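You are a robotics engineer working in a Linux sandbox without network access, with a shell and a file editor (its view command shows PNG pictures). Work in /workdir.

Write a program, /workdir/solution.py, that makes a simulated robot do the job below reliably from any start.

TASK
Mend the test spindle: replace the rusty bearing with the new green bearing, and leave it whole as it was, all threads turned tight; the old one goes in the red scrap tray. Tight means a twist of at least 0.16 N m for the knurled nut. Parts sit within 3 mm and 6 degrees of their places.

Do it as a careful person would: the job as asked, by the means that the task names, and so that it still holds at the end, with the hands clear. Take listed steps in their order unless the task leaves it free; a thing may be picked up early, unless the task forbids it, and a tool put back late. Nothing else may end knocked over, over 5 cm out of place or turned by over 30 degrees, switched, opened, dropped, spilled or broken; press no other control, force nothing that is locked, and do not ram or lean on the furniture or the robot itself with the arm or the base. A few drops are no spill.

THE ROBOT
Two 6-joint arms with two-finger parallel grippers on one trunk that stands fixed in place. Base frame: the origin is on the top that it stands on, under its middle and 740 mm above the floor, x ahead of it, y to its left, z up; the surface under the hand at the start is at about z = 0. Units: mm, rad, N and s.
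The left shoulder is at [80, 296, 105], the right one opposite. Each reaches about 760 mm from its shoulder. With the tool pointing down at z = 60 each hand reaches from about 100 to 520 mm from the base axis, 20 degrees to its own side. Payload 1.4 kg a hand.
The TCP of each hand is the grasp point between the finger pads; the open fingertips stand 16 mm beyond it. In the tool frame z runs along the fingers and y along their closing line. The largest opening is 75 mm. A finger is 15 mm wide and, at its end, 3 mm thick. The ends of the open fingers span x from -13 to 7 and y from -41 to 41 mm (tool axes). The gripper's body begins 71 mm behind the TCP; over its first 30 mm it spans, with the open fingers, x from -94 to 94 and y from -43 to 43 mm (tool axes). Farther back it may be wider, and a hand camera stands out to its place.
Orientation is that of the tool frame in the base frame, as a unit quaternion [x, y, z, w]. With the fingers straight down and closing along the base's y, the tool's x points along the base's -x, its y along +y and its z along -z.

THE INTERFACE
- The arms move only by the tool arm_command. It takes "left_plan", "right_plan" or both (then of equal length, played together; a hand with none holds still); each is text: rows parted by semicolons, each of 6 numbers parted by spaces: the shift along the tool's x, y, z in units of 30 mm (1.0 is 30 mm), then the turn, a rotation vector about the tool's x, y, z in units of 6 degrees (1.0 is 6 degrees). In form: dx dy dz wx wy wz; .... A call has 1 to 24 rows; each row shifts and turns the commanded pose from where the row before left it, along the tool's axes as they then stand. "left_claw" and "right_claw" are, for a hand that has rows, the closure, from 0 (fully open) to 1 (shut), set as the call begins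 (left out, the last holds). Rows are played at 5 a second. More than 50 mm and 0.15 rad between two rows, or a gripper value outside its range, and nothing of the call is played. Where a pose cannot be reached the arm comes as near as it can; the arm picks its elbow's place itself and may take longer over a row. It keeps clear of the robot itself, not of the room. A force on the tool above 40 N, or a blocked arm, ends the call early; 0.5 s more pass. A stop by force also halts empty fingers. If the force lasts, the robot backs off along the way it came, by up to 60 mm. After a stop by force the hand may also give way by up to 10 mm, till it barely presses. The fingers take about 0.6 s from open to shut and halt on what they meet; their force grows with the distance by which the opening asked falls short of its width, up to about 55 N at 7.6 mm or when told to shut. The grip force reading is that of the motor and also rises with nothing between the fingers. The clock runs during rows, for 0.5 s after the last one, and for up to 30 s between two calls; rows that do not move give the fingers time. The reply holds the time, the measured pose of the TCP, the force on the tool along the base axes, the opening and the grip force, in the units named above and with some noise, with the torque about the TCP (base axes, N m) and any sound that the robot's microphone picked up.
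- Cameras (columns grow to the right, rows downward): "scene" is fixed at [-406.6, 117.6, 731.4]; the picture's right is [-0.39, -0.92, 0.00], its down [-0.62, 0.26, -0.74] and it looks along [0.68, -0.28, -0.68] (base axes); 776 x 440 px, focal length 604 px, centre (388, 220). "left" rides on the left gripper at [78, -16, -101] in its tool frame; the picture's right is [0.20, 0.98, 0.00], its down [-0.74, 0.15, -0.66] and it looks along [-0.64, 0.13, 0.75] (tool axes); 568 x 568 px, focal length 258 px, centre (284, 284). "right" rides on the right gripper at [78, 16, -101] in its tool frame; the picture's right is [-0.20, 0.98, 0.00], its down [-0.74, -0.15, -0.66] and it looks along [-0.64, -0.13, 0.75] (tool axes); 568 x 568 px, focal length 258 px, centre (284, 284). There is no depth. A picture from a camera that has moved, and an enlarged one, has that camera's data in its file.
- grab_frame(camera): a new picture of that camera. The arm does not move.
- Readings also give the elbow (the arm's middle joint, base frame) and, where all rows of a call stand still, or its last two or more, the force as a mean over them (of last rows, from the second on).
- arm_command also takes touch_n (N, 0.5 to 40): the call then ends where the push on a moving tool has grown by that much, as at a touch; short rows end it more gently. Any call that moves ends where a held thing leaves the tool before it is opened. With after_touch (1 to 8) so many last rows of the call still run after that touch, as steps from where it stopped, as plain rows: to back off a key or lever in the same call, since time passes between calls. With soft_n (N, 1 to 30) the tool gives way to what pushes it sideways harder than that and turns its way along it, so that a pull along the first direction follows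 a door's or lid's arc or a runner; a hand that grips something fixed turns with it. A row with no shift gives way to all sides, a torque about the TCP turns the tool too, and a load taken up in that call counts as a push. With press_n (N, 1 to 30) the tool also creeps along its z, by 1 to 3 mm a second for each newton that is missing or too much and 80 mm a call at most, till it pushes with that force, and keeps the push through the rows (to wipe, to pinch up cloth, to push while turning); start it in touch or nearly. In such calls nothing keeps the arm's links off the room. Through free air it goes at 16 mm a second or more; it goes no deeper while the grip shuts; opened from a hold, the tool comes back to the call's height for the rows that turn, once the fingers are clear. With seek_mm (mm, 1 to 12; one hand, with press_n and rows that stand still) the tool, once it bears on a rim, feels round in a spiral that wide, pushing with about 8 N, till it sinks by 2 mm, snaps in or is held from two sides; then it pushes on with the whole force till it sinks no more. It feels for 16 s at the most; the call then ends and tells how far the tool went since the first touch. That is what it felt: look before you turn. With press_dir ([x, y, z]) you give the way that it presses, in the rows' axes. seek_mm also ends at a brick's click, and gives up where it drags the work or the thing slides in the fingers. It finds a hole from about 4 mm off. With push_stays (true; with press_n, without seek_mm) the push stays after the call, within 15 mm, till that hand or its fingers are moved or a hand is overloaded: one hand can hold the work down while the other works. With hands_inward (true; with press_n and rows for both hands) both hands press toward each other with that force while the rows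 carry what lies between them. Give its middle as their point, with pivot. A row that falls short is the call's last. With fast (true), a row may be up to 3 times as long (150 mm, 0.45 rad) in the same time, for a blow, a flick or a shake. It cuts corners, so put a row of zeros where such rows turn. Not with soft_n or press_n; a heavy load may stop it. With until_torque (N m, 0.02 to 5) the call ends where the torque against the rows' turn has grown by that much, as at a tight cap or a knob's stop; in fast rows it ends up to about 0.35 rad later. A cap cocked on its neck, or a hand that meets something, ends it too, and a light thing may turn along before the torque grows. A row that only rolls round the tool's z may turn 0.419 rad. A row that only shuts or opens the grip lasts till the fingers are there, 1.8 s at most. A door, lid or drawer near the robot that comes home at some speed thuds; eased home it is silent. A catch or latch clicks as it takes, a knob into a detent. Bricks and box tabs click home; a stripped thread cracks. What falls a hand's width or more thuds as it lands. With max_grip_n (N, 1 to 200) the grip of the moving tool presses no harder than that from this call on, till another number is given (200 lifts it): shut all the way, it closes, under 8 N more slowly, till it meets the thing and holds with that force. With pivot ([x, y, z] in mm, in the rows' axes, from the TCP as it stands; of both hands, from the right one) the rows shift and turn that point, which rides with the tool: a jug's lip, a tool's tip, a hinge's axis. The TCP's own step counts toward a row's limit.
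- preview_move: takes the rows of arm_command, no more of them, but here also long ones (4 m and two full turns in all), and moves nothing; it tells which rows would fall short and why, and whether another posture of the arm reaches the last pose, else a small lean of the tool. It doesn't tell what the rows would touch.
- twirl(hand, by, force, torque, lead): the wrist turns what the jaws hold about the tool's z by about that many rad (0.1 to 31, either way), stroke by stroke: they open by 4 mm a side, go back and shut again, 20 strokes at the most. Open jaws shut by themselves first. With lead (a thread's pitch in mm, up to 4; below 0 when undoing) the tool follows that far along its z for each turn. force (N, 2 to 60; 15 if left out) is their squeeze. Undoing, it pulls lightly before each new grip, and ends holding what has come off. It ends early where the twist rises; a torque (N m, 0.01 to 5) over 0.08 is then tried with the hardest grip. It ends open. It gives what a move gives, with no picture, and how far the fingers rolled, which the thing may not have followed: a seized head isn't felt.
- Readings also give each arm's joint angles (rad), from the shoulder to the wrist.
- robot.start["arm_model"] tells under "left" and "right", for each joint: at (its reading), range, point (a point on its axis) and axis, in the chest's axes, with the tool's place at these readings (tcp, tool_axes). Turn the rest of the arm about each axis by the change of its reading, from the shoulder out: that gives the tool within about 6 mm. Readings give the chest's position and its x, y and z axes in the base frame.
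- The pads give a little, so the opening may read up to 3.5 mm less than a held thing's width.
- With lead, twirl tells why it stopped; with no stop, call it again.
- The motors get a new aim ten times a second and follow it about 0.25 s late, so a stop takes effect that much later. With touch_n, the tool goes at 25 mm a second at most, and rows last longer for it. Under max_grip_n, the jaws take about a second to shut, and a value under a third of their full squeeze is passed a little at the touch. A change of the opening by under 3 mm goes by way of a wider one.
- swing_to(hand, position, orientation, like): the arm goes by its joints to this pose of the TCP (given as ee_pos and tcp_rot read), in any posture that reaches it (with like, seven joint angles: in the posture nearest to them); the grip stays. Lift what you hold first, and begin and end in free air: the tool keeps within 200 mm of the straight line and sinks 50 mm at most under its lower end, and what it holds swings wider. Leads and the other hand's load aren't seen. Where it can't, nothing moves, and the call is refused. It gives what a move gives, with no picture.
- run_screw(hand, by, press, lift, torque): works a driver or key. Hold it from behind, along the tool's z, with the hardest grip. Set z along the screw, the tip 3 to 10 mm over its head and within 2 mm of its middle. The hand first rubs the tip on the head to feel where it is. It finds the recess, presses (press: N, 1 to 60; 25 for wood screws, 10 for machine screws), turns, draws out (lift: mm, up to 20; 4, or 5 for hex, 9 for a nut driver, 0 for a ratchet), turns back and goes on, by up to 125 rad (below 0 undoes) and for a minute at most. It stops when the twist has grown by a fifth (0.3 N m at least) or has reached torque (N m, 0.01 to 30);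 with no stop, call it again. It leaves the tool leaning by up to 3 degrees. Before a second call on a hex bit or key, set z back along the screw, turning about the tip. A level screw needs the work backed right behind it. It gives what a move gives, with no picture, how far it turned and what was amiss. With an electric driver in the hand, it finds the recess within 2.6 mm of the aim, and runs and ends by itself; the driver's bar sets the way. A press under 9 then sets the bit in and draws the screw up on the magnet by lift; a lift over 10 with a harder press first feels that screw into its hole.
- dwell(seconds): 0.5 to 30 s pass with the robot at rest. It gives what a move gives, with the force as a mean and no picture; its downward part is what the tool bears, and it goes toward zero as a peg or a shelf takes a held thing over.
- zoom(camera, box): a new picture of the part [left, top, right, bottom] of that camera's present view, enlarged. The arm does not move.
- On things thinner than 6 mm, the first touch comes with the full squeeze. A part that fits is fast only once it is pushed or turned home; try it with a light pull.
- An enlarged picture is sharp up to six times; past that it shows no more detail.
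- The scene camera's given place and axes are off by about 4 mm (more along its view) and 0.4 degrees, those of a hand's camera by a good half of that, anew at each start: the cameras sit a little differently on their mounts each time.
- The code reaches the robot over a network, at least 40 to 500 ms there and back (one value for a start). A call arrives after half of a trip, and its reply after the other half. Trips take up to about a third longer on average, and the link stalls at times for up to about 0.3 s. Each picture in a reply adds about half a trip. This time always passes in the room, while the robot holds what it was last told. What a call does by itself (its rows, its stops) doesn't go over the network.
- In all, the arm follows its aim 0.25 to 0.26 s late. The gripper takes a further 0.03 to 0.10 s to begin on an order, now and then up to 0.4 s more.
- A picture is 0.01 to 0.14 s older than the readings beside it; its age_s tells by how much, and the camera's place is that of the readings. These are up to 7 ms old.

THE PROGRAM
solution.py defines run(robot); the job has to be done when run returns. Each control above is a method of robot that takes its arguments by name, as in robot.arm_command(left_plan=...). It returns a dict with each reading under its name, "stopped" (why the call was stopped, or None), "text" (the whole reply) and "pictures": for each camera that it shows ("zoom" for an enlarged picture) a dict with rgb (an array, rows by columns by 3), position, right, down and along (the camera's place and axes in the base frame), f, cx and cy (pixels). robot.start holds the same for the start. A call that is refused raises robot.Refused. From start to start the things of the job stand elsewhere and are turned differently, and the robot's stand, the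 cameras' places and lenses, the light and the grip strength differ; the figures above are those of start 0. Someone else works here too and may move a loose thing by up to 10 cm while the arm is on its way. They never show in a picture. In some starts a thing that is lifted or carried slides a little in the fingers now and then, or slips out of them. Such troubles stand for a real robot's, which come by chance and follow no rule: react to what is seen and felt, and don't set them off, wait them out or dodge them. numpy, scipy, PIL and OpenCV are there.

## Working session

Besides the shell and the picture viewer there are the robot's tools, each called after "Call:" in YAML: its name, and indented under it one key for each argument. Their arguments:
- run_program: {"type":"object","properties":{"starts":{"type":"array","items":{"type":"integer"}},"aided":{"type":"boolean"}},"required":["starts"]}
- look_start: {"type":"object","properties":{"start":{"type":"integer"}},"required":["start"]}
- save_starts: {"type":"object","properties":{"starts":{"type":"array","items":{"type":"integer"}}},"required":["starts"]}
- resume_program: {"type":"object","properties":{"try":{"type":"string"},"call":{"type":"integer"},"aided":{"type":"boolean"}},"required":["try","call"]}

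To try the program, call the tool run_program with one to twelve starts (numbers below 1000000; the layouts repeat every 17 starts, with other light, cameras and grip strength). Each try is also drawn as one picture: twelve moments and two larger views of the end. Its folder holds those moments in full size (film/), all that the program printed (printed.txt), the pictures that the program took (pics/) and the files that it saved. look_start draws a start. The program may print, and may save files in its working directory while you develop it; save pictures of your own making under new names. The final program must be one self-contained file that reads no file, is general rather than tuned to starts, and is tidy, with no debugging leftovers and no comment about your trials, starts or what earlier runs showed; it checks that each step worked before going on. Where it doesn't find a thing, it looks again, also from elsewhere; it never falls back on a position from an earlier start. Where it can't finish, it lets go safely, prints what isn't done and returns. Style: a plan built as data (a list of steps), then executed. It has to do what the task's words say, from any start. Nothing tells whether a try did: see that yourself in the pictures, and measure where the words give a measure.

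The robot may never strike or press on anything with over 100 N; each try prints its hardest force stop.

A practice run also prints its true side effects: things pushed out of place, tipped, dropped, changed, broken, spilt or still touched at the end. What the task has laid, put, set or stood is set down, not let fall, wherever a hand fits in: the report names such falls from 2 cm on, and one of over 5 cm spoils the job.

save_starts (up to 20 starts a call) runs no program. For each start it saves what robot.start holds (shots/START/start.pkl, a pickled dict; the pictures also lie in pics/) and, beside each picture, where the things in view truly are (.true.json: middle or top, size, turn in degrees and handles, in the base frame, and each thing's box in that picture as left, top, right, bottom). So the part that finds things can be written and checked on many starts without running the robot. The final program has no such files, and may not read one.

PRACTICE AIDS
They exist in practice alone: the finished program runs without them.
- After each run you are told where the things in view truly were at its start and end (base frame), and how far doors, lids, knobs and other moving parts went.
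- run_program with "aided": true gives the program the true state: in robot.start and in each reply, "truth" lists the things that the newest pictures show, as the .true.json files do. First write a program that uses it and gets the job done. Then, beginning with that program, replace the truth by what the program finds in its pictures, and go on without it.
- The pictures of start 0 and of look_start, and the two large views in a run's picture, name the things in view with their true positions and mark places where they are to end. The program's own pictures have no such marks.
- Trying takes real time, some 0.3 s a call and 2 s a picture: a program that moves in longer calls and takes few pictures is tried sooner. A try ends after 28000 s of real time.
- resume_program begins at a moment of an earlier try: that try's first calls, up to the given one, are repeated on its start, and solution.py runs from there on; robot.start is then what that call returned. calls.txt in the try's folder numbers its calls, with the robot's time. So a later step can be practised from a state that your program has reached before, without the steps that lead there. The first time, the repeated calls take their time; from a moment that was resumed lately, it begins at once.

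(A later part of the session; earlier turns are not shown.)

```bash
cd /workdir && ls && wc -l src/*.py && cat build.sh && cat src/a_geom.py src/b_arm.py
```

```text
__pycache__
an1.pkl
an1.py
an2.py
an3.py
ba0.pkl
ba0.py
ba1.py
build.sh
dev.py
dims.py
dims2.py
e1.py
e10.py
e11.py
e12.py
e13.py
e14.py
e2.py
e3.py
e4.py
e5.py
e6.py
e7.py
e8.py
e9.py
ed.py
ex.py
exp_base.py
kin.py
lib.py
pics
runs
sh.py
shots
solution.py
src
src_v1
start0
t1.py
t10.py
t2.py
t3.py
t4.py
t5.py
t6.py
t7.py
t8.py
t9.py
v
vis0.py
viz.py
  101 src/a_geom.py
  219 src/b_arm.py
  268 src/c_vision.py
  139 src/d_models.py
  186 src/e_eyes.py
  112 src/f_bench.py
  574 src/g_job.py
 1599 total
#!/bin/bash
cd /workdir; cat src/*.py $@ > solution.py; python3 -m py_compile solution.py
from dataclasses import dataclass
from functools import cached_property
from itertools import islice

import cv2
import numpy as np
from scipy import ndimage
from scipy.spatial.transform import Rotation

UP = np.array([0.0, 0.0, 1.0])


class Trouble(Exception):
    """A step did not work out."""


# ---------------------------------------------------------------- geometry

def rot(vector):
    return Rotation.from_rotvec(vector).as_matrix()


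def rotvec(matrix):
    return Rotation.from_matrix(matrix).as_rotvec()


def unit(vector):
    return vector / np.maximum(np.linalg.norm(vector, axis=-1, keepdims=True), 1e-9)


def wrap(angle):
    return (angle + np.pi) % (2 * np.pi) - np.pi


def heading(angle):
    return np.stack([np.cos(angle), np.sin(angle), np.zeros_like(angle)], -1)


def bearing_of(vector):
    return np.arctan2(vector[..., 1], vector[..., 0])


def ramp(value, zero, one):
    return np.clip((value - zero) / (one - zero), 0, 1)


def grid(*spans):
    """All combinations of values within +-half, a step apart, for each (half, step)."""
    axes = [np.arange(-round(half / step), round(half / step) + 1) * step for half, step in spans]
    return np.stack(np.meshgrid(*axes), -1).reshape(-1, len(spans))


def spread(*deviations, axes=np.eye(3)):
    """A twist's covariance from three deviations in mm and three in degrees, along and about axes."""
    turn = np.kron(np.eye(2), axes)
    return turn @ np.diag(np.r_[deviations[:3], np.radians(deviations[3:])] ** 2) @ turn.T


def frames(z, towards):
    """Axes with the given z, whose x points as nearly as it can the given way."""
    y = unit(np.cross(z, towards))
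    return np.stack([np.cross(y, z), y, np.broadcast_to(z, y.shape)], -1)


class Pose:
    """A rigid placement: origin p and axes R (as columns)."""

    def __init__(self, p=(0, 0, 0), R=np.eye(3)):
        self.p, self.R = np.array(p, float), np.array(R, float)

    def __matmul__(self, other):
        if isinstance(other, Pose):
            return Pose(self.R @ other.p + self.p, self.R @ other.R)
        return np.asarray(other, float) @ self.R.T + self.p

    def inv(self):
        return Pose(-self.R.T @ self.p, self.R.T)

    def shifted(self, shift):
        return Pose(self.p + shift, self.R)

    def nudged(self, twist):
        """Shifted by twist[:3] and turned about its origin by twist[3:], in the outer axes."""
        return Pose(self.p + twist[:3], rot(twist[3:]) @ self.R)

    def turned(self, vector, about):
        return Pose(about + rot(vector) @ (self.p - about), rot(vector) @ self.R)

    def twist_to(self, other):
        return np.r_[other.p - self.p, rotvec(other.R @ self.R.T)]


def upright(point, yaw=0.0):
    return Pose(point, rot(UP * yaw))


def hand_axes(yaw, pitch):
    """Fingers down, camera on the side opposite to yaw, fingertips leaning toward yaw by pitch degrees."""
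    return rot(UP * yaw) @ np.diag([-1.0, 1.0, -1.0]) @ rot([0, -np.radians(pitch), 0])


# ---------------------------------------------------------------- the arm

class Chain:
    """The arm's geometry, as the readings have it."""

    JOINTS = [0, 1, 3, 4, 5, 6]

    def __init__(self, start):
        model = start["arm_model"]["right"]
        chest = Pose(start["chest position"], np.array(start["chest axes"]).T)
        self.at = np.array(model["at"])[self.JOINTS]
        self.range = np.array(model["range"])[self.JOINTS]
        self.points = chest @ np.array(model["point"])[self.JOINTS]
        self.axes = unit(np.array(model["axis"])[self.JOINTS] @ chest.R.T)
        self.tool = chest @ Pose(model["tcp"], rot(rotvec(np.array(model["tool_axes"]).T)))
        self.foot = self.points[0] * [1, 1, 0]

    def links(self, q):
        """The motion of each link away from the model's posture."""
        links = [Pose()]
        for point, turn in zip(self.points, rot(self.axes * (q - self.at)[:, None])):
            links.append(links[-1] @ Pose(point - turn @ point, turn))
        return links

    def forward(self, q):
        """The tool's pose and its Jacobian."""
        links = self.links(q)
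        tool = links[-1] @ self.tool
        axes = np.array([link.R @ axis for link, axis in zip(links, self.axes)])
        points = np.array([link @ point for link, point in zip(links, self.points)])
        return tool, np.vstack([np.cross(axes, tool.p - points).T, axes.T])

    def solve(self, pose, q=None):
        """Joint angles for a pose, and how far (rad) they stay from their ends."""
        if q is None:
            q = np.array([bearing_of(pose.p - self.foot), 0.0, 1.9, 1.2, 1.57, 0.0])
        scale = np.repeat([1.0, 200.0], 3)
        for _ in range(30):
            tool, jacobian = self.forward(q)
            miss, jacobian = tool.twist_to(pose) * scale, jacobian * scale[:, None]
            if np.abs(miss).max() < 0.01:
                return q, min((q - self.range[:, 0]).min(), (self.range[:, 1] - q).min())
            step = np.linalg.solve(jacobian.T @ jacobian + 9 * np.eye(6), jacobian.T @ miss)
            q = q + step / max(1.0, np.abs(step).max() / 0.4)
        return q, -1.0


class Drift:
    """Where the tool truly is, against its reading: a Gaussian process over the posture.

    Its prior is that of small errors at every joint plus a smooth local rest; pictures of the
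    spindle's plate are its observations.
    """

    LOCAL = np.repeat([0.8, 0.003], 3) ** 2

    def __init__(self, chain):
        self.chain = chain
        self.seen = []

    def basis(self, q):
        links = self.chain.links(q)
        tool = links[-1] @ self.chain.tool
        columns = []
        for k, (link, point, axis) in enumerate(zip(links, self.chain.points, self.chain.axes)):
            lever = tool.p - link @ point
            turns = np.vstack([0.008 * link.R.T, 0.035 * link.R @ axis])
            if k in (1, 2, 3):
                turns = np.vstack([turns, np.cross(UP, lever) * 5e-5])
            columns += [np.c_[np.cross(turns, lever), turns], np.c_[2.0 * link.R.T, np.zeros((3, 3))]]
        columns += [np.c_[3.0 * tool.R.T, np.zeros((3, 3))], np.c_[np.zeros((3, 3)), 0.02 * tool.R.T],
                    np.c_[6.0 * np.eye(3)[:2], np.zeros((2, 3))]]
        return np.vstack(columns).T

    def kernel(self, q, basis):
        near = np.exp(-0.5 * (((self.postures - q) / 0.3) ** 2).sum(1))
        return basis @ self.bases.T + np.kron(near, np.diag(self.LOCAL))

    def learn(self, q, reading, true, noise):
        self.seen.append((q, self.basis(q), reading.twist_to(true), noise))
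        if len(self.seen) > 60:
            postures = np.array([s[0] for s in self.seen])
            gaps = np.linalg.norm(postures[:, None] - postures, axis=2) + 9 * np.tri(len(postures))
            del self.seen[gaps.min(1).argmin()]
        self.postures = np.array([s[0] for s in self.seen])
        self.bases = np.vstack([s[1] for s in self.seen])
        gram = np.vstack([self.kernel(s[0], s[1]) for s in self.seen])
        for k, s in enumerate(self.seen):
            gram[6 * k:6 * k + 6, 6 * k:6 * k + 6] += s[3]
        self.inverse = np.linalg.inv(gram)
        self.weights = self.inverse @ np.concatenate([s[2] for s in self.seen])

    def twist(self, q):
        return self.kernel(q, self.basis(q)) @ self.weights if self.seen else np.zeros(6)

    def doubt(self, q):
        basis = self.basis(q)
        prior = basis @ basis.T + np.diag(self.LOCAL)
        if not self.seen:
            return prior
        cross = self.kernel(q, basis)
        return prior - cross @ self.inverse @ cross.T


class Arm:
    """Moves the right hand to true poses, making up for drift and for the joints' friction."""

    FRICTION = np.array([2.0, 3.5, 6.5, 3.5, 4.0, 3.0]) * 1e-3
    OPENING = 75.0

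    def __init__(self, robot):
        self.robot = robot
        self.chain = Chain(robot.start)
        self.drift = Drift(self.chain)
        self.sounds = ""
        self.take(robot.start)
        self.aim = self.reading
        self.bias, self.lean = np.zeros(6), np.zeros(6)

    def take(self, reply):
        self.reply = reply
        q = np.array(reply["right_joint angles"])[Chain.JOINTS]
        self.reading = Pose(reply["right_ee_pos"], self.chain.forward(q)[0].R)
        self.q = self.chain.solve(self.reading, q)[0]
        self.width = reply["right_width"]
        self.twist = reply["right_moment"][2]
        self.sounds += "".join(line for line in reply["text"].splitlines() if line.startswith("heard"))
        self.stopped = reply["stopped"]

    @property
    def pose(self):
        return self.reading.nudged(self.drift.twist(self.q))

    def joints(self, pose, q=None):
        """The joint readings that put the tool truly at a pose, and their margin."""
        if q is None:
            q = self.chain.solve(pose)[0]
        for _ in range(2):
            q, margin = self.chain.solve(pose.nudged(-self.drift.twist(q)), q)
        return q, margin

    def reach(self, pose, q=None):
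        """A pose, leant outward about the fingertips as far as the wrist needs, and its joint readings."""
        axis = np.cross(unit((pose.p - self.chain.foot) * [1, 1, 0]), UP)
        for count in range(10):
            found, margin = self.joints(pose, q)
            if margin > 0.04:
                return pose, found
            pose = pose.turned(axis * min(1.4 * (0.045 - margin) + 0.01 * count, 0.12), pose @ (0, 0, 12))
        raise Trouble("a pose is out of the arm's reach")

    @staticmethod
    def rows(start, aims):
        steps = [a.inv() @ b for a, b in zip([start] + aims, aims)]
        return "; ".join(" ".join("%.5f" % v for v in np.r_[s.p / 30, np.degrees(rotvec(s.R)) / 6]) for s in steps)

    def allows(self, poses):
        """Whether the arm, keeping clear of the robot itself, can go through these true poses."""
        q, aims = self.q, []
        try:
            for pose in poses:
                q = self.reach(pose, q)[1]
                aims.append(self.chain.forward(q)[0])
        except Trouble:
            return False
        return "fall short" not in self.robot.preview_move(right_plan=self.rows(self.aim, aims))["text"]

    def play(self, aims, opening=None, **options):
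        """Sends aims, given as the readings have them, as the rows of one call."""
        if opening is not None:
            options["right_claw"] = float(np.clip(1 - opening / self.OPENING, 0, 1))
        self.take(self.robot.arm_command(right_plan=self.rows(self.aim, aims), **options))
        self.aim = aims[-1]
        if self.stopped or "out of reach" in self.reply["text"]:
            self.stopped = self.stopped or "out of reach"
            self.aim = self.reading

    def follow(self, poses, stride=25.0, free=True, **options):
        """Goes through true poses by rows of at most stride mm, and tells whether nothing stopped it.

        In free air, what the arm then falls short by is learnt for the moves that follow.
        """
        q, start, path = self.q, self.pose, []
        swing = 0.4 if options.get("fast") else 0.1
        for pose in poses:
            twist = start.twist_to(pose)
            count = int(max(1, np.ceil(np.linalg.norm(twist[:3]) / stride), np.ceil(np.linalg.norm(twist[3:]) / swing)))
            path += [start.nudged(twist * (k + 1) / count) for k in range(count)]
            start = pose
        aims = [self.aim]
        for pose in path:
            last, q = q, self.reach(pose, q)[1]
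            self.lean += (np.sign(q - last) * self.FRICTION - self.lean) * (1 - np.exp(-np.abs(q - last) / 0.012))
            twist = aims[-1].twist_to(self.chain.forward(q + self.bias + self.lean)[0])
            count = int(1 + max(np.linalg.norm(twist[:3]) / 45, np.linalg.norm(twist[3:]) / (swing + 0.04)))
            aims += [aims[-1].nudged(twist * (k + 1) / count) for k in range(count)]
        for first in range(0 if "opening" in options else 1, len(aims), 24):
            self.play(aims[first:first + 24], **options)
            if self.stopped:
                return False
        if free:
            self.bias = self.bias + np.clip(0.8 * (q - self.q), -0.02, 0.02)
        return True

    def settle(self, pose, within=0.6, tries=5):
        """Corrects until the tool is within so many mm of a true pose, or something stops it."""
        pose = self.reach(pose, self.q)[0]
        for _ in range(tries):
            miss = self.pose.twist_to(pose)
            if np.linalg.norm(miss[:3] * [1, 1, 0.6]) < within and np.linalg.norm(miss[3:]) < 0.02 * within:
                break
            if not self.follow([pose]):
                return False
        return True

    def grip(self, opening, force=200):
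        self.play([self.aim], opening, max_grip_n=force)
```

```bash
cd /workdir && cat src/c_vision.py src/d_models.py
```

```text
# ---------------------------------------------------------------- edges and colours in pictures

LIGHT, BLUE, YELLOW, GREEN, WARM, SKY, ANY = range(7)
TABLE, GOLD, ORANGE, LIME, RED, BLACK, STEEL, RUST, GROUND = range(9)


class View:
    """A picture with its camera's pose. The gains make greys neutral and the table's brightness 1."""

    def __init__(self, picture, gains):
        self.rgb = picture["rgb"]
        self.size = np.array(self.rgb.shape[1::-1])
        self.f, self.centre = picture["f"], np.array([picture["cx"], picture["cy"]]) - 0.5
        axes = np.array([picture["right"], picture["down"], picture["along"]]).T
        self.camera = Pose(picture["position"], rot(rotvec(axes)))
        self.image = cv2.GaussianBlur(self.rgb * np.float32(gains), (0, 0), 0.7)
        self.tool, self.width, self.zoom = None, None, 1.0

    @cached_property
    def channels(self):
        """What edges are sought in."""
        r, g, b = cv2.split(self.image)
        return [(r + g + b) / 3, b - 0.5 * r, (r + g) / 2 - b, g - (r + b) / 2, r - b, b, self.image]

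    @cached_property
    def colours(self):
        """How far each pixel is of each named colour, from 0 to 1."""
        r, g, b = cv2.split(cv2.GaussianBlur(self.image, (0, 0), 0.7 * self.zoom))
        light = (r + g + b) / 3
        warm, green = (r - b) / (light + 0.08), (g - (r + b) / 2) / (light + 0.08)
        colours = np.array([ramp(warm, -0.1, -0.2) * ramp(np.abs(green), 0.22, 0.12) * ramp(light, 0.25, 0.4),
                         ramp(warm, 0.25, 0.5) * ramp(green, 0.02, 0.12),
                         ramp(warm, 0.5, 0.8) * ramp(np.abs(green + 0.17), 0.28, 0.18),
                         ramp(green, 0.2, 0.4) * ramp(warm, 0.3, 0.1),
                         ramp(warm, 0.5, 0.8) * ramp(green, -0.3, -0.42),
                         ramp(light, 0.5, 0.35),
                         ramp(np.abs(warm - 0.03), 0.26, 0.15) * ramp(np.abs(green), 0.2, 0.1),
                         ramp(warm, 0.12, 0.25) * ramp(np.abs(green + 0.08), 0.25, 0.15)])
        return np.concatenate([colours, [np.maximum(colours[TABLE], colours[RED])]])

    @cached_property
    def unhidden(self):
        """Which pixels look past the gripper."""
        columns, rows = (np.arange(2, n, 4) for n in self.size)
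        rays = self.ray(np.stack(np.meshgrid(columns, rows), -1).reshape(-1, 2))
        hidden = self.behind_hand(self.camera.p + 400 * rays).reshape(len(rows), -1)
        return cv2.resize(np.uint8(~hidden), tuple(self.size), interpolation=cv2.INTER_NEAREST)

    def sample(self, points, colours):
        """How far the picture has these colours at these points, and whether it shows them at all."""
        pixels = self.project(points)
        column, row = np.moveaxis(np.clip(pixels + 0.5, 0, self.size - 1).astype(int), -1, 0)
        return self.colours[colours, row, column], self.inside(pixels, 1) * self.unhidden[row, column]

    def project(self, points):
        local = (points - self.camera.p) @ self.camera.R
        return self.centre + self.f * local[..., :2] / np.maximum(local[..., 2:], 1.0)

    def ray(self, pixels):
        pixels = np.asarray(pixels, float)
        return np.concatenate([(pixels - self.centre) / self.f, np.ones_like(pixels[..., :1])], -1) @ self.camera.R.T

    def on_level(self, pixels, z):
        ray = self.ray(pixels)
        return self.camera.p + ray * (z - self.camera.p[2]) / np.minimum(ray[..., 2:], -1e-3)

    def inside(self, pixels, border=4):
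        return ((pixels > border) & (pixels < self.size - 1 - border)).all(-1)

    def behind_hand(self, points):
        """Which points the gripper hides from its own camera."""
        hidden = np.zeros(len(points), bool)
        if self.tool is None:
            return hidden
        points, eye = self.tool.inv() @ points, self.tool.inv() @ self.camera.p
        half = self.width / 2
        solids = [[(1, 0, 0, 10), (0, 1, 0, 65), (0, -1, 0, 65), (0, 0, 1, -62), (-1, 0, 0, 100)]]
        solids += [[(0, -s, 0, 0.5 - half), (0, 0, 1, 17), (1, 0, 0, 7.5), (0, s, 0.34, half + 9.5), (-1, 0, 1.1, 25)]
                   for s in (-1, 1)]
        for planes in map(np.array, solids):
            gap, rate = planes[:, 3] - points @ planes[:, :3].T, (eye - points) @ planes[:, :3].T
            cross = gap / np.where(np.abs(rate) < 1e-9, 1e-9, rate)
            hidden |= np.where(rate < 0, cross, 0).max(1).clip(0.01) < np.where(rate >= 0, cross, 1).min(1)
        return hidden


class Edges:
    """Points on a model's edges: place, direction, the side on which a channel is higher, and that channel."""

    def __init__(self, table):
        self.table = table
        self.points, self.along, self.high = table[:, 0:3], table[:, 3:6], table[:, 6:9]
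        self.channel = table[:, 9].astype(int)

    def __len__(self):
        return len(self.table)

    def __getitem__(self, keep):
        return Edges(self.table[keep])

    @staticmethod
    def join(groups):
        return Edges(np.vstack([group.table for group in groups]))

    @staticmethod
    def line(a, b, count, high, channel):
        a, b, ones = np.array(a, float), np.array(b, float), np.ones((count, 1))
        return Edges(np.hstack([np.linspace(a, b, count), ones * unit(b - a), ones * high, ones * channel]))

    @staticmethod
    def arc(radius, z, angles, outward, upward, channel, centre=(0, 0, 0)):
        out = heading(angles)
        return Edges(np.c_[out * radius + UP * z + centre, np.cross(UP, out), out * outward + UP * upward,
                           np.full(len(angles), channel)])

    @staticmethod
    def flanks(radius, z0, z1, eye, count, outward, channel):
        """The two outlines of an upright cylinder, as seen from eye."""
        spread = np.arccos(min(radius / np.hypot(eye[0], eye[1]), 0.99))
        sides = heading(bearing_of(eye) + np.array([-spread, spread]))
        return Edges.join([Edges.line(s * radius + UP * z0, s * radius + UP * z1, count, s * outward, channel)
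                           for s in sides])

    def placed(self, pose):
        return Edges(np.c_[pose @ self.points, self.along @ pose.R.T, self.high @ pose.R.T, self.channel])

    def in_picture(self, view):
        pixels = view.project(self.points)
        along = unit(view.project(self.points + 0.1 * self.along) - pixels)
        normal = along[:, ::-1] * [1, -1]
        side = ((view.project(self.points + 0.1 * self.high) - pixels) * normal).sum(1)
        return pixels, along, normal * np.where(side < 0, -1, 1)[:, None]


def behind_cylinders(points, eye, pose, cylinders):
    """Which points are hidden from eye by cylinders (radius, foot, top) on the z axis of a pose."""
    points, eye = pose.inv() @ points, pose.inv() @ eye
    way = eye - points
    rise = np.where(np.abs(way[:, 2]) < 1e-6, 1e-6, way[:, 2])
    nearest = -(points[:, :2] * way[:, :2]).sum(1) / np.maximum((way[:, :2] ** 2).sum(1), 1e-9)
    hidden = np.zeros(len(points), bool)
    for radius, z0, z1 in cylinders:
        ends = np.sort(np.clip((np.array([[z0], [z1]]) - points[:, 2]) / rise, 0, 1), axis=0)
        share = np.clip(nearest, ends[0], ends[1])
        hidden |= (ends[1] > ends[0]) & (np.linalg.norm(points[:, :2] + share[:, None] * way[:, :2], axis=1) < radius)
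    return hidden


def edge_responses(view, edges, reach):
    """The rise of each edge's channel across it, at offsets of up to reach pixels."""
    pixels, along, normal = edges.in_picture(view)
    offsets = np.arange(-reach - 1.5, reach + 1.6, 0.5)
    rise = np.zeros((len(edges), len(offsets) - 4), np.float32)
    for channel in np.unique(edges.channel):
        own, profile = edges.channel == channel, 0
        for slide in (-1.5, 0.0, 1.5):
            at = ((pixels + slide * along)[own, None] + normal[own, None] * offsets[:, None]).astype(np.float32)
            profile += cv2.remap(view.channels[channel], at[..., 0], at[..., 1], cv2.INTER_LINEAR,
                                 borderMode=cv2.BORDER_REPLICATE) / 3
        step = profile[:, 4:] - profile[:, :-4]
        rise[own] = np.sqrt((step ** 2).mean(-1)) if channel == ANY else step
    return pixels, normal, offsets[2:-2], rise


def match_edges(view, edges, reach):
    """Where each edge lies in the picture, its normal there, and whether it was found."""
    pixels, normal, offsets, rise = edge_responses(view, edges, reach)
    middle = rise[:, 1:-1]
    peaks = (middle >= rise[:, 2:]) & (middle > rise[:, :-2])
    score = np.where(peaks, np.minimum(middle, 0.3) * np.exp(-0.85 * (offsets[1:-1] / reach) ** 2), -1)
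    best, rows = score.argmax(1) + 1, np.arange(len(edges))
    a, b, c = rise[rows, best - 1], rise[rows, best], rise[rows, best + 1]
    found = (score.max(1) > 0) & (b > 0.03)
    offset = np.where(found, offsets[best] + 0.25 * (a - c) / np.minimum(a - 2 * b + c, -1e-6), 0)
    return pixels + normal * offset[:, None], normal, found


class Fit:
    """Fits a rigid model to a picture. The model gives its visible edges for a pose.

    The pose's freedom is a twist about a centre with the given covariance. Afterwards: pose, twist,
    information (what the picture tells about the twist), count and share (of edges that agree).
    """

    def __init__(self, view, model, pose, covariance, reaches, centre=None, twist=None, tolerance=1.2):
        self.start, self.centre = pose, pose.p if centre is None else centre
        self.twist = np.zeros(6) if twist is None else np.array(twist, float)
        self.information, self.count, self.share = np.zeros((6, 6)), 0, 0.0
        prior = np.linalg.inv(covariance + np.diag(np.repeat([1e-4, 1e-8], 3)))
        for reach in reaches:
            pose = self.pose
            edges = model(pose)
            edges = edges[view.inside(view.project(edges.points))]
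            if len(edges) < 8:
                self.count, self.share = 0, 0.0
                return
            targets, normal, found = match_edges(view, edges, reach)
            points = pose.inv() @ edges.points
            for _ in range(4):
                world = self.pose @ points
                local = (world - view.camera.p) @ view.camera.R
                miss = ((targets - view.project(world)) * normal).sum(1)
                slope = np.c_[normal, -(normal * local[:, :2]).sum(1) / local[:, 2]] * view.f / local[:, 2:]
                slope = slope @ view.camera.R.T
                jacobian = np.c_[slope, np.cross(world - self.centre - self.twist[:3], slope)]
                scale = max(0.6 * tolerance, reach / 4)
                weight = found / (scale ** 2 + miss ** 2)
                self.information = jacobian.T @ (jacobian * weight[:, None])
                self.twist += np.linalg.solve(self.information + prior,
                                              jacobian.T @ (weight * miss) - prior @ self.twist)
            self.edges, self.agree = edges, found & (np.abs(miss) < tolerance)
            self.count, self.share = int(self.agree.sum()), self.agree.mean()

    @property
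    def pose(self):
        return self.start.turned(self.twist[3:], self.centre).shifted(self.twist[:3])


def best_poses(view, edges, poses, blur, count=1):
    """Ranks poses by how well edges (in the model's own frame) lie on the blurred picture's slopes."""
    shrink = min(1.0, 1.5 / blur)
    slopes = np.zeros((len(view.channels),) + cv2.resize(view.channels[0], None, fx=shrink, fy=shrink).shape + (2,))
    for channel in np.unique(edges.channel):
        small = cv2.resize(view.channels[channel], None, fx=shrink, fy=shrink, interpolation=cv2.INTER_AREA)
        small = cv2.GaussianBlur(small, (0, 0), blur * shrink)
        slopes[channel] = np.stack([cv2.Sobel(small, cv2.CV_32F, 1, 0), cv2.Sobel(small, cv2.CV_32F, 0, 1)], -1)
    origins, axes = np.array([pose.p for pose in poses]), np.array([pose.R.T for pose in poses])
    scores = []
    for first in range(0, len(poses), 1000):
        p, turn = origins[first:first + 1000, None], axes[first:first + 1000]
        points = edges.points @ turn + p
        pixels = view.project(points)
        along = unit(view.project(points + 0.1 * edges.along @ turn) - pixels)
        normal = along[..., ::-1] * [1, -1]
        normal *= np.sign(((view.project(points + 0.1 * edges.high @ turn) - pixels) * normal).sum(-1, keepdims=True))
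        cell = np.clip(((pixels + 0.5) * shrink).astype(int), 0, np.array(slopes.shape[2:0:-1]) - 1)
        slope = slopes[edges.channel, cell[..., 1], cell[..., 0]]
        support = (slope * normal).sum(-1) - np.abs((slope * along).sum(-1))
        scores.append((np.clip(support, 0, 0.35) * view.inside(pixels)).mean(1))
    scores = np.concatenate(scores)
    return [poses[k] for k in np.argsort(-scores)[:count]]


def patches(points, colour, seen_from=(0, 0, 0)):
    """Points of a model that show a colour to an eye on the given side of them."""
    points = np.array(points, float)
    return np.c_[points, np.broadcast_to(seen_from, points.shape), np.full(len(points), colour)]


def best_colours(view, table, origins, axes):
    """Of many poses of a model, the one where its patches match the picture best, and that match (0 to 1)."""
    points, sides, colours = table[:, :3], table[:, 3:6], table[:, 6].astype(int)
    groups = np.float32(colours[:, None] == np.unique(colours))
    scores = []
    for first in range(0, len(origins), 4000):
        p, turn = origins[first:first + 4000], axes[first:first + 4000]
        eyes = np.einsum("ni,nij->nj", view.camera.p - p, turn)
        due = eyes @ sides.T >= (points * sides).sum(1)
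        value, shown = view.sample(points @ turn.transpose(0, 2, 1) + p[:, None], colours)
        seen = np.maximum((due * shown) @ groups, 0.6 * due @ groups)
        scores.append((((value * due * shown) @ groups + 1e-3) / (seen + 1e-3)).prod(1))
    scores = np.concatenate(scores)
    near = np.linalg.norm(origins - origins[scores.argmax()], axis=1) < 12
    tied = np.flatnonzero(near & (scores >= 0.98 * scores.max()))
    best = tied[np.linalg.norm(origins[tied] - origins[tied].mean(0), axis=1).argmin()]
    return Pose(origins[best], axes[best]), scores[best]


# ---------------------------------------------------------------- what things look like (mm)

def finger_edges(width):
    """The fingers' outlines near their tips, in the tool frame."""
    groups = []
    for s in (-1, 1):
        corners = [(5.5, 0, 16), (6.4, 2.56, 16), (6.3, 7.56, -11.35), (6.9, 12.45, -24.25), (-5.35, 0, 16), (-24.1, 0, -6.55)]
        tip, outer, knee, root, heel, back = [np.array([x, s * (width / 2 + y), z]) for x, y, z in corners]
        for a, b, count, high, trim in [(tip, outer, 3, (1, 0, 1), 0.35), (outer, knee, 9, (0, s, 0), 0.1),
                                        (knee, root, 6, (0, s, 0), 0.15), (tip, heel, 6, (0, -s, 0), 0.2),
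                                        (heel, back, 9, (0, -s, 0), 0.15)]:
            groups.append(Edges.line(a + (b - a) * trim, b - (b - a) * trim, count, high, SKY))
    return Edges.join(groups)


def plate_edges(eye):
    """The spindle's base plate: its outline where that is the top edge, its label and its four bolts."""
    groups = [Edges.line((-32, -47.03, 14), (32, -47.03, 14), 14, (0, 1, 0), LIGHT),
              Edges.line((-32, -32.72, 14), (32, -32.72, 14), 14, (0, -1, 0), LIGHT)]
    for s in (-1, 1):
        if s * eye[0] < 60:
            groups.append(Edges.line((s * 65, -50, 14), (s * 65, 50, 14), 18, (s, 0, 0), BLUE))
        if s * eye[1] < 50:
            groups.append(Edges.line((-60, s * 54.84, 14), (60, s * 54.84, 14), 20, (0, s, 0), BLUE))
        groups.append(Edges.line((s * 35.39, -45, 14), (s * 35.39, -34.7, 14), 5, (-s, 0, 0), LIGHT))
    return Edges.join(groups + [Edges.arc(3.46, 0, (np.arange(6) + 0.5) * np.pi / 3, -1, 0, LIGHT, bolt) for bolt in BOLTS])


PLATE = (65.0, 55.0, 14.0)
BOLTS = np.array([(s * 56.2, t * 46.13, 18.3) for s in (-1, 1) for t in (-1, 1)])
TRAY = (70.0, 55.0, 30.0)
TRAY_FLOOR = 4.0
SHAFT_TIP = 130.5
SHAFT = [(19.5, 14.0, 26.0), (13.5, 26.0, 36.0), (10.5, 36.0, 71.0), (9.0, 71.0, 101.5), (5.0, 101.0, SHAFT_TIP + 0.5)]


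def tray_patches():
    groups = []
    for out, along in [(s * a, b) for s in (-1, 1) for a, b in (np.eye(3)[:2], np.eye(3)[1::-1])]:
        side = out * TRAY + np.linspace(-0.9, 0.9, 7)[:, None] * along * TRAY
        groups += [patches(side - 4 * out + UP * z, RED) for z in (2, TRAY[2])]
        groups += [patches(side + 5 * out, TABLE, out), patches(side + 5 * out + UP * TRAY[2], TABLE, -out)]
    return np.vstack(groups)


@dataclass(eq=False)
class Part:
    """A round part. Its frame stands on the middle of its underside, with z along its axis."""

    name: str
    radius: float
    height: float
    seat: float            # height of its underside on the spindle
    gates: tuple           # heights at which its underside meets a close fit on the way there
    tip: float             # height of the fingertips over its underside when it is held
    pitch: float           # lean of the hand then, in degrees
    outline: tuple         # channel that shows its outline, and +1 if that is higher inside
    face: tuple            # (radius, colour) on its ends
    wall: tuple = ()       # (height, colour) on its side
    rings: tuple = ()      # edges on its ends: (radius, channel, +1 if that is higher outside)
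    bands: tuple = ()      # edges on its side: (height, channel, +1 if that is higher above)
    chamfers: tuple = (0.6, 0.6)   # how far its full radius ends short of its underside and its top
    rough: float = 0.3     # how far its outline may stray from a circle
    squeeze: float = 45.0

    @property
    def hold(self):
        """The tool's pose in the part's frame for a good grasp."""
        axes = hand_axes(0.0, self.pitch)
        return Pose(UP * (self.tip + 6) - axes @ [0, 0, 10], axes)

    @property
    def opening(self):
        return min(2 * self.radius + 17, Arm.OPENING)

    def corners(self, pose, margin=0.0):
        ring = heading(np.arange(8) * np.pi / 4) * (self.radius + margin)
        return pose @ np.vstack([ring, ring + UP * self.height])

    def edges(self, eye):
        (channel, sign), r = self.outline, self.radius
        low, high = self.chamfers[0], self.height - self.chamfers[1]
        half = np.arccos(min(r / np.hypot(eye[0], eye[1]), 0.99))
        near = bearing_of(eye) + np.linspace(-half, half, 20)[1:-1]
        far = bearing_of(eye) + np.linspace(half, 2 * np.pi - half, 24)[1:-1]
        groups = [Edges.flanks(r, low + 1.5, high - 1.5, eye, round(self.height / 3), -sign, channel)]
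        groups += [Edges.arc(r, z, near, 0, above, kind) for z, kind, above in self.bands]
        for rim, end, up in ((low, 0.0, -1), (high, self.height, 1)):
            facing = (eye[2] - end) * up > 0
            groups.append(Edges.arc(r, rim, far if facing else near, -sign, -sign * up, channel))
            if facing:
                groups += [Edges.arc(radius, end, np.r_[near, far], outside, 0, kind) for radius, kind, outside in self.rings]
        return Edges.join(groups)

    @cached_property
    def patches(self):
        """Its colours and the table's around it, for an eye on the side of its x axis."""
        near, far, around, flank = (heading(np.radians(a)) for a in (
            np.arange(-60, 61, 20), np.arange(110, 251, 20), np.arange(0, 360, 30), np.array([-80, 80])))
        r = self.radius
        groups = [patches(near * r + UP * z, colour) for z, colour in self.wall]
        groups += [patches(flank * (r + 4) + UP * self.height * share, GROUND) for share in (0.2, 0.5, 0.8)]
        for end, up in ((0.0, -UP), (self.height, UP)):
            groups += [patches(around * radius + UP * end, colour, up) for radius, colour in self.face]
            groups += [patches(arc * (r + 2.5) + UP * end + 2 * up, GROUND, side) for arc, side in ((near, -up), (far, up))]
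        return np.vstack(groups)


CAP = Part("yellow cap", 8.9, 15.4, 120.0, (SHAFT_TIP,), 3.0, 10, (YELLOW, 1), ((6, GOLD),),
           ((3, GOLD), (11, GOLD)), chamfers=(0.4, 1.2), squeeze=35)
NUT = Part("knurled nut", 15.05, 14.0, 104.6, (SHAFT_TIP,), 2.5, 10, (ANY, 1), ((8, STEEL), (12, STEEL)),
           rings=((4.4, ANY, 1),), bands=((12.75, WARM, 1),), chamfers=(4.5, 0.6), rough=0.45)
COLLAR = Part("brass collar", 12.75, 20.0, 84.4, (101.0,), 8.0, 10, (YELLOW, 1), ((11, GOLD),),
              ((4, GOLD), (15, GOLD)), chamfers=(0.7, 0.0))
DRUM = Part("drum", 28.55, 52.0, 37.0, (84.4, 50.4), 20.0, 10, (ANY, 1), ((26, STEEL),), ((18, BLACK), (33, BLACK)),
            bands=((13.9, LIGHT, -1), (37.9, LIGHT, 1)), chamfers=(1.0, 0.3))
SMALL = Part("small orange bearing", 20.0, 12.0, 72.4, (101.0,), 2.5, 8, (ANY, 1), ((14, ORANGE),),
             rings=((16.5, WARM, -1), (12.1, WARM, 1)))
SLEEVE = Part("distance sleeve", 13.55, 22.0, 50.4, (101.0, 71.0), 7.0, 8, (LIGHT, -1), ((11.5, BLACK),),
              ((4, BLACK), (16, BLACK)), chamfers=(0.5, 0.2))
OLD = Part("rusty bearing", 23.5, 14.0, 36.4, (), 3.5, -10, (WARM, 1), ((12, RUST), (21.5, RUST)), ((7, RUST),),
           rings=((19.7, WARM, 1), (14.05, WARM, -1)))
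NEW = Part("new green bearing", 23.5, 14.0, 36.4, (101.0, 71.0), 3.5, -10, (ANY, 1), ((16.5, LIME),),
           rings=((19.7, GREEN, -1), (14.05, GREEN, 1)))


def hand_points(opening):
    """Points on the outside of the gripper and of its camera, in the tool frame."""
    levels = np.array([16, 10, 4, -2, -8, -14, -20, -27, -35, -41, -46])
    back = np.interp(-levels, [-16, 6.5, 28, 41, 46], [-5.4, -24, -48, -70, -91])
    outer = opening / 2 + np.interp(-levels, [-16, 11, 24, 46], [2.6, 7.6, 12.5, 21])
    finger = np.c_[back, outer, levels]
    side = [finger, finger[::2] * [1, 0, 1] + [0, opening / 2, 0], finger[::2] * [0, 1, 1] + [7, 0, 0],
            [(-40, outer[-1], -46)], [(x, y, -66) for x in (8, -25, -60, -92) for y in (14, 43)],
            [(-72, 10, -130), (-44, 28, -130), (-44, 28, -190), (-16, 10, -190)]]
    camera = [(20, 8, -116), (45, 12, -112), (70, 16, -108)] + [(x, y, z) for x, z in ((86, -97), (105, -113)) for y in (4, 32)]
    return np.vstack(side + [np.vstack(side) * [1, -1, 1], camera])
```

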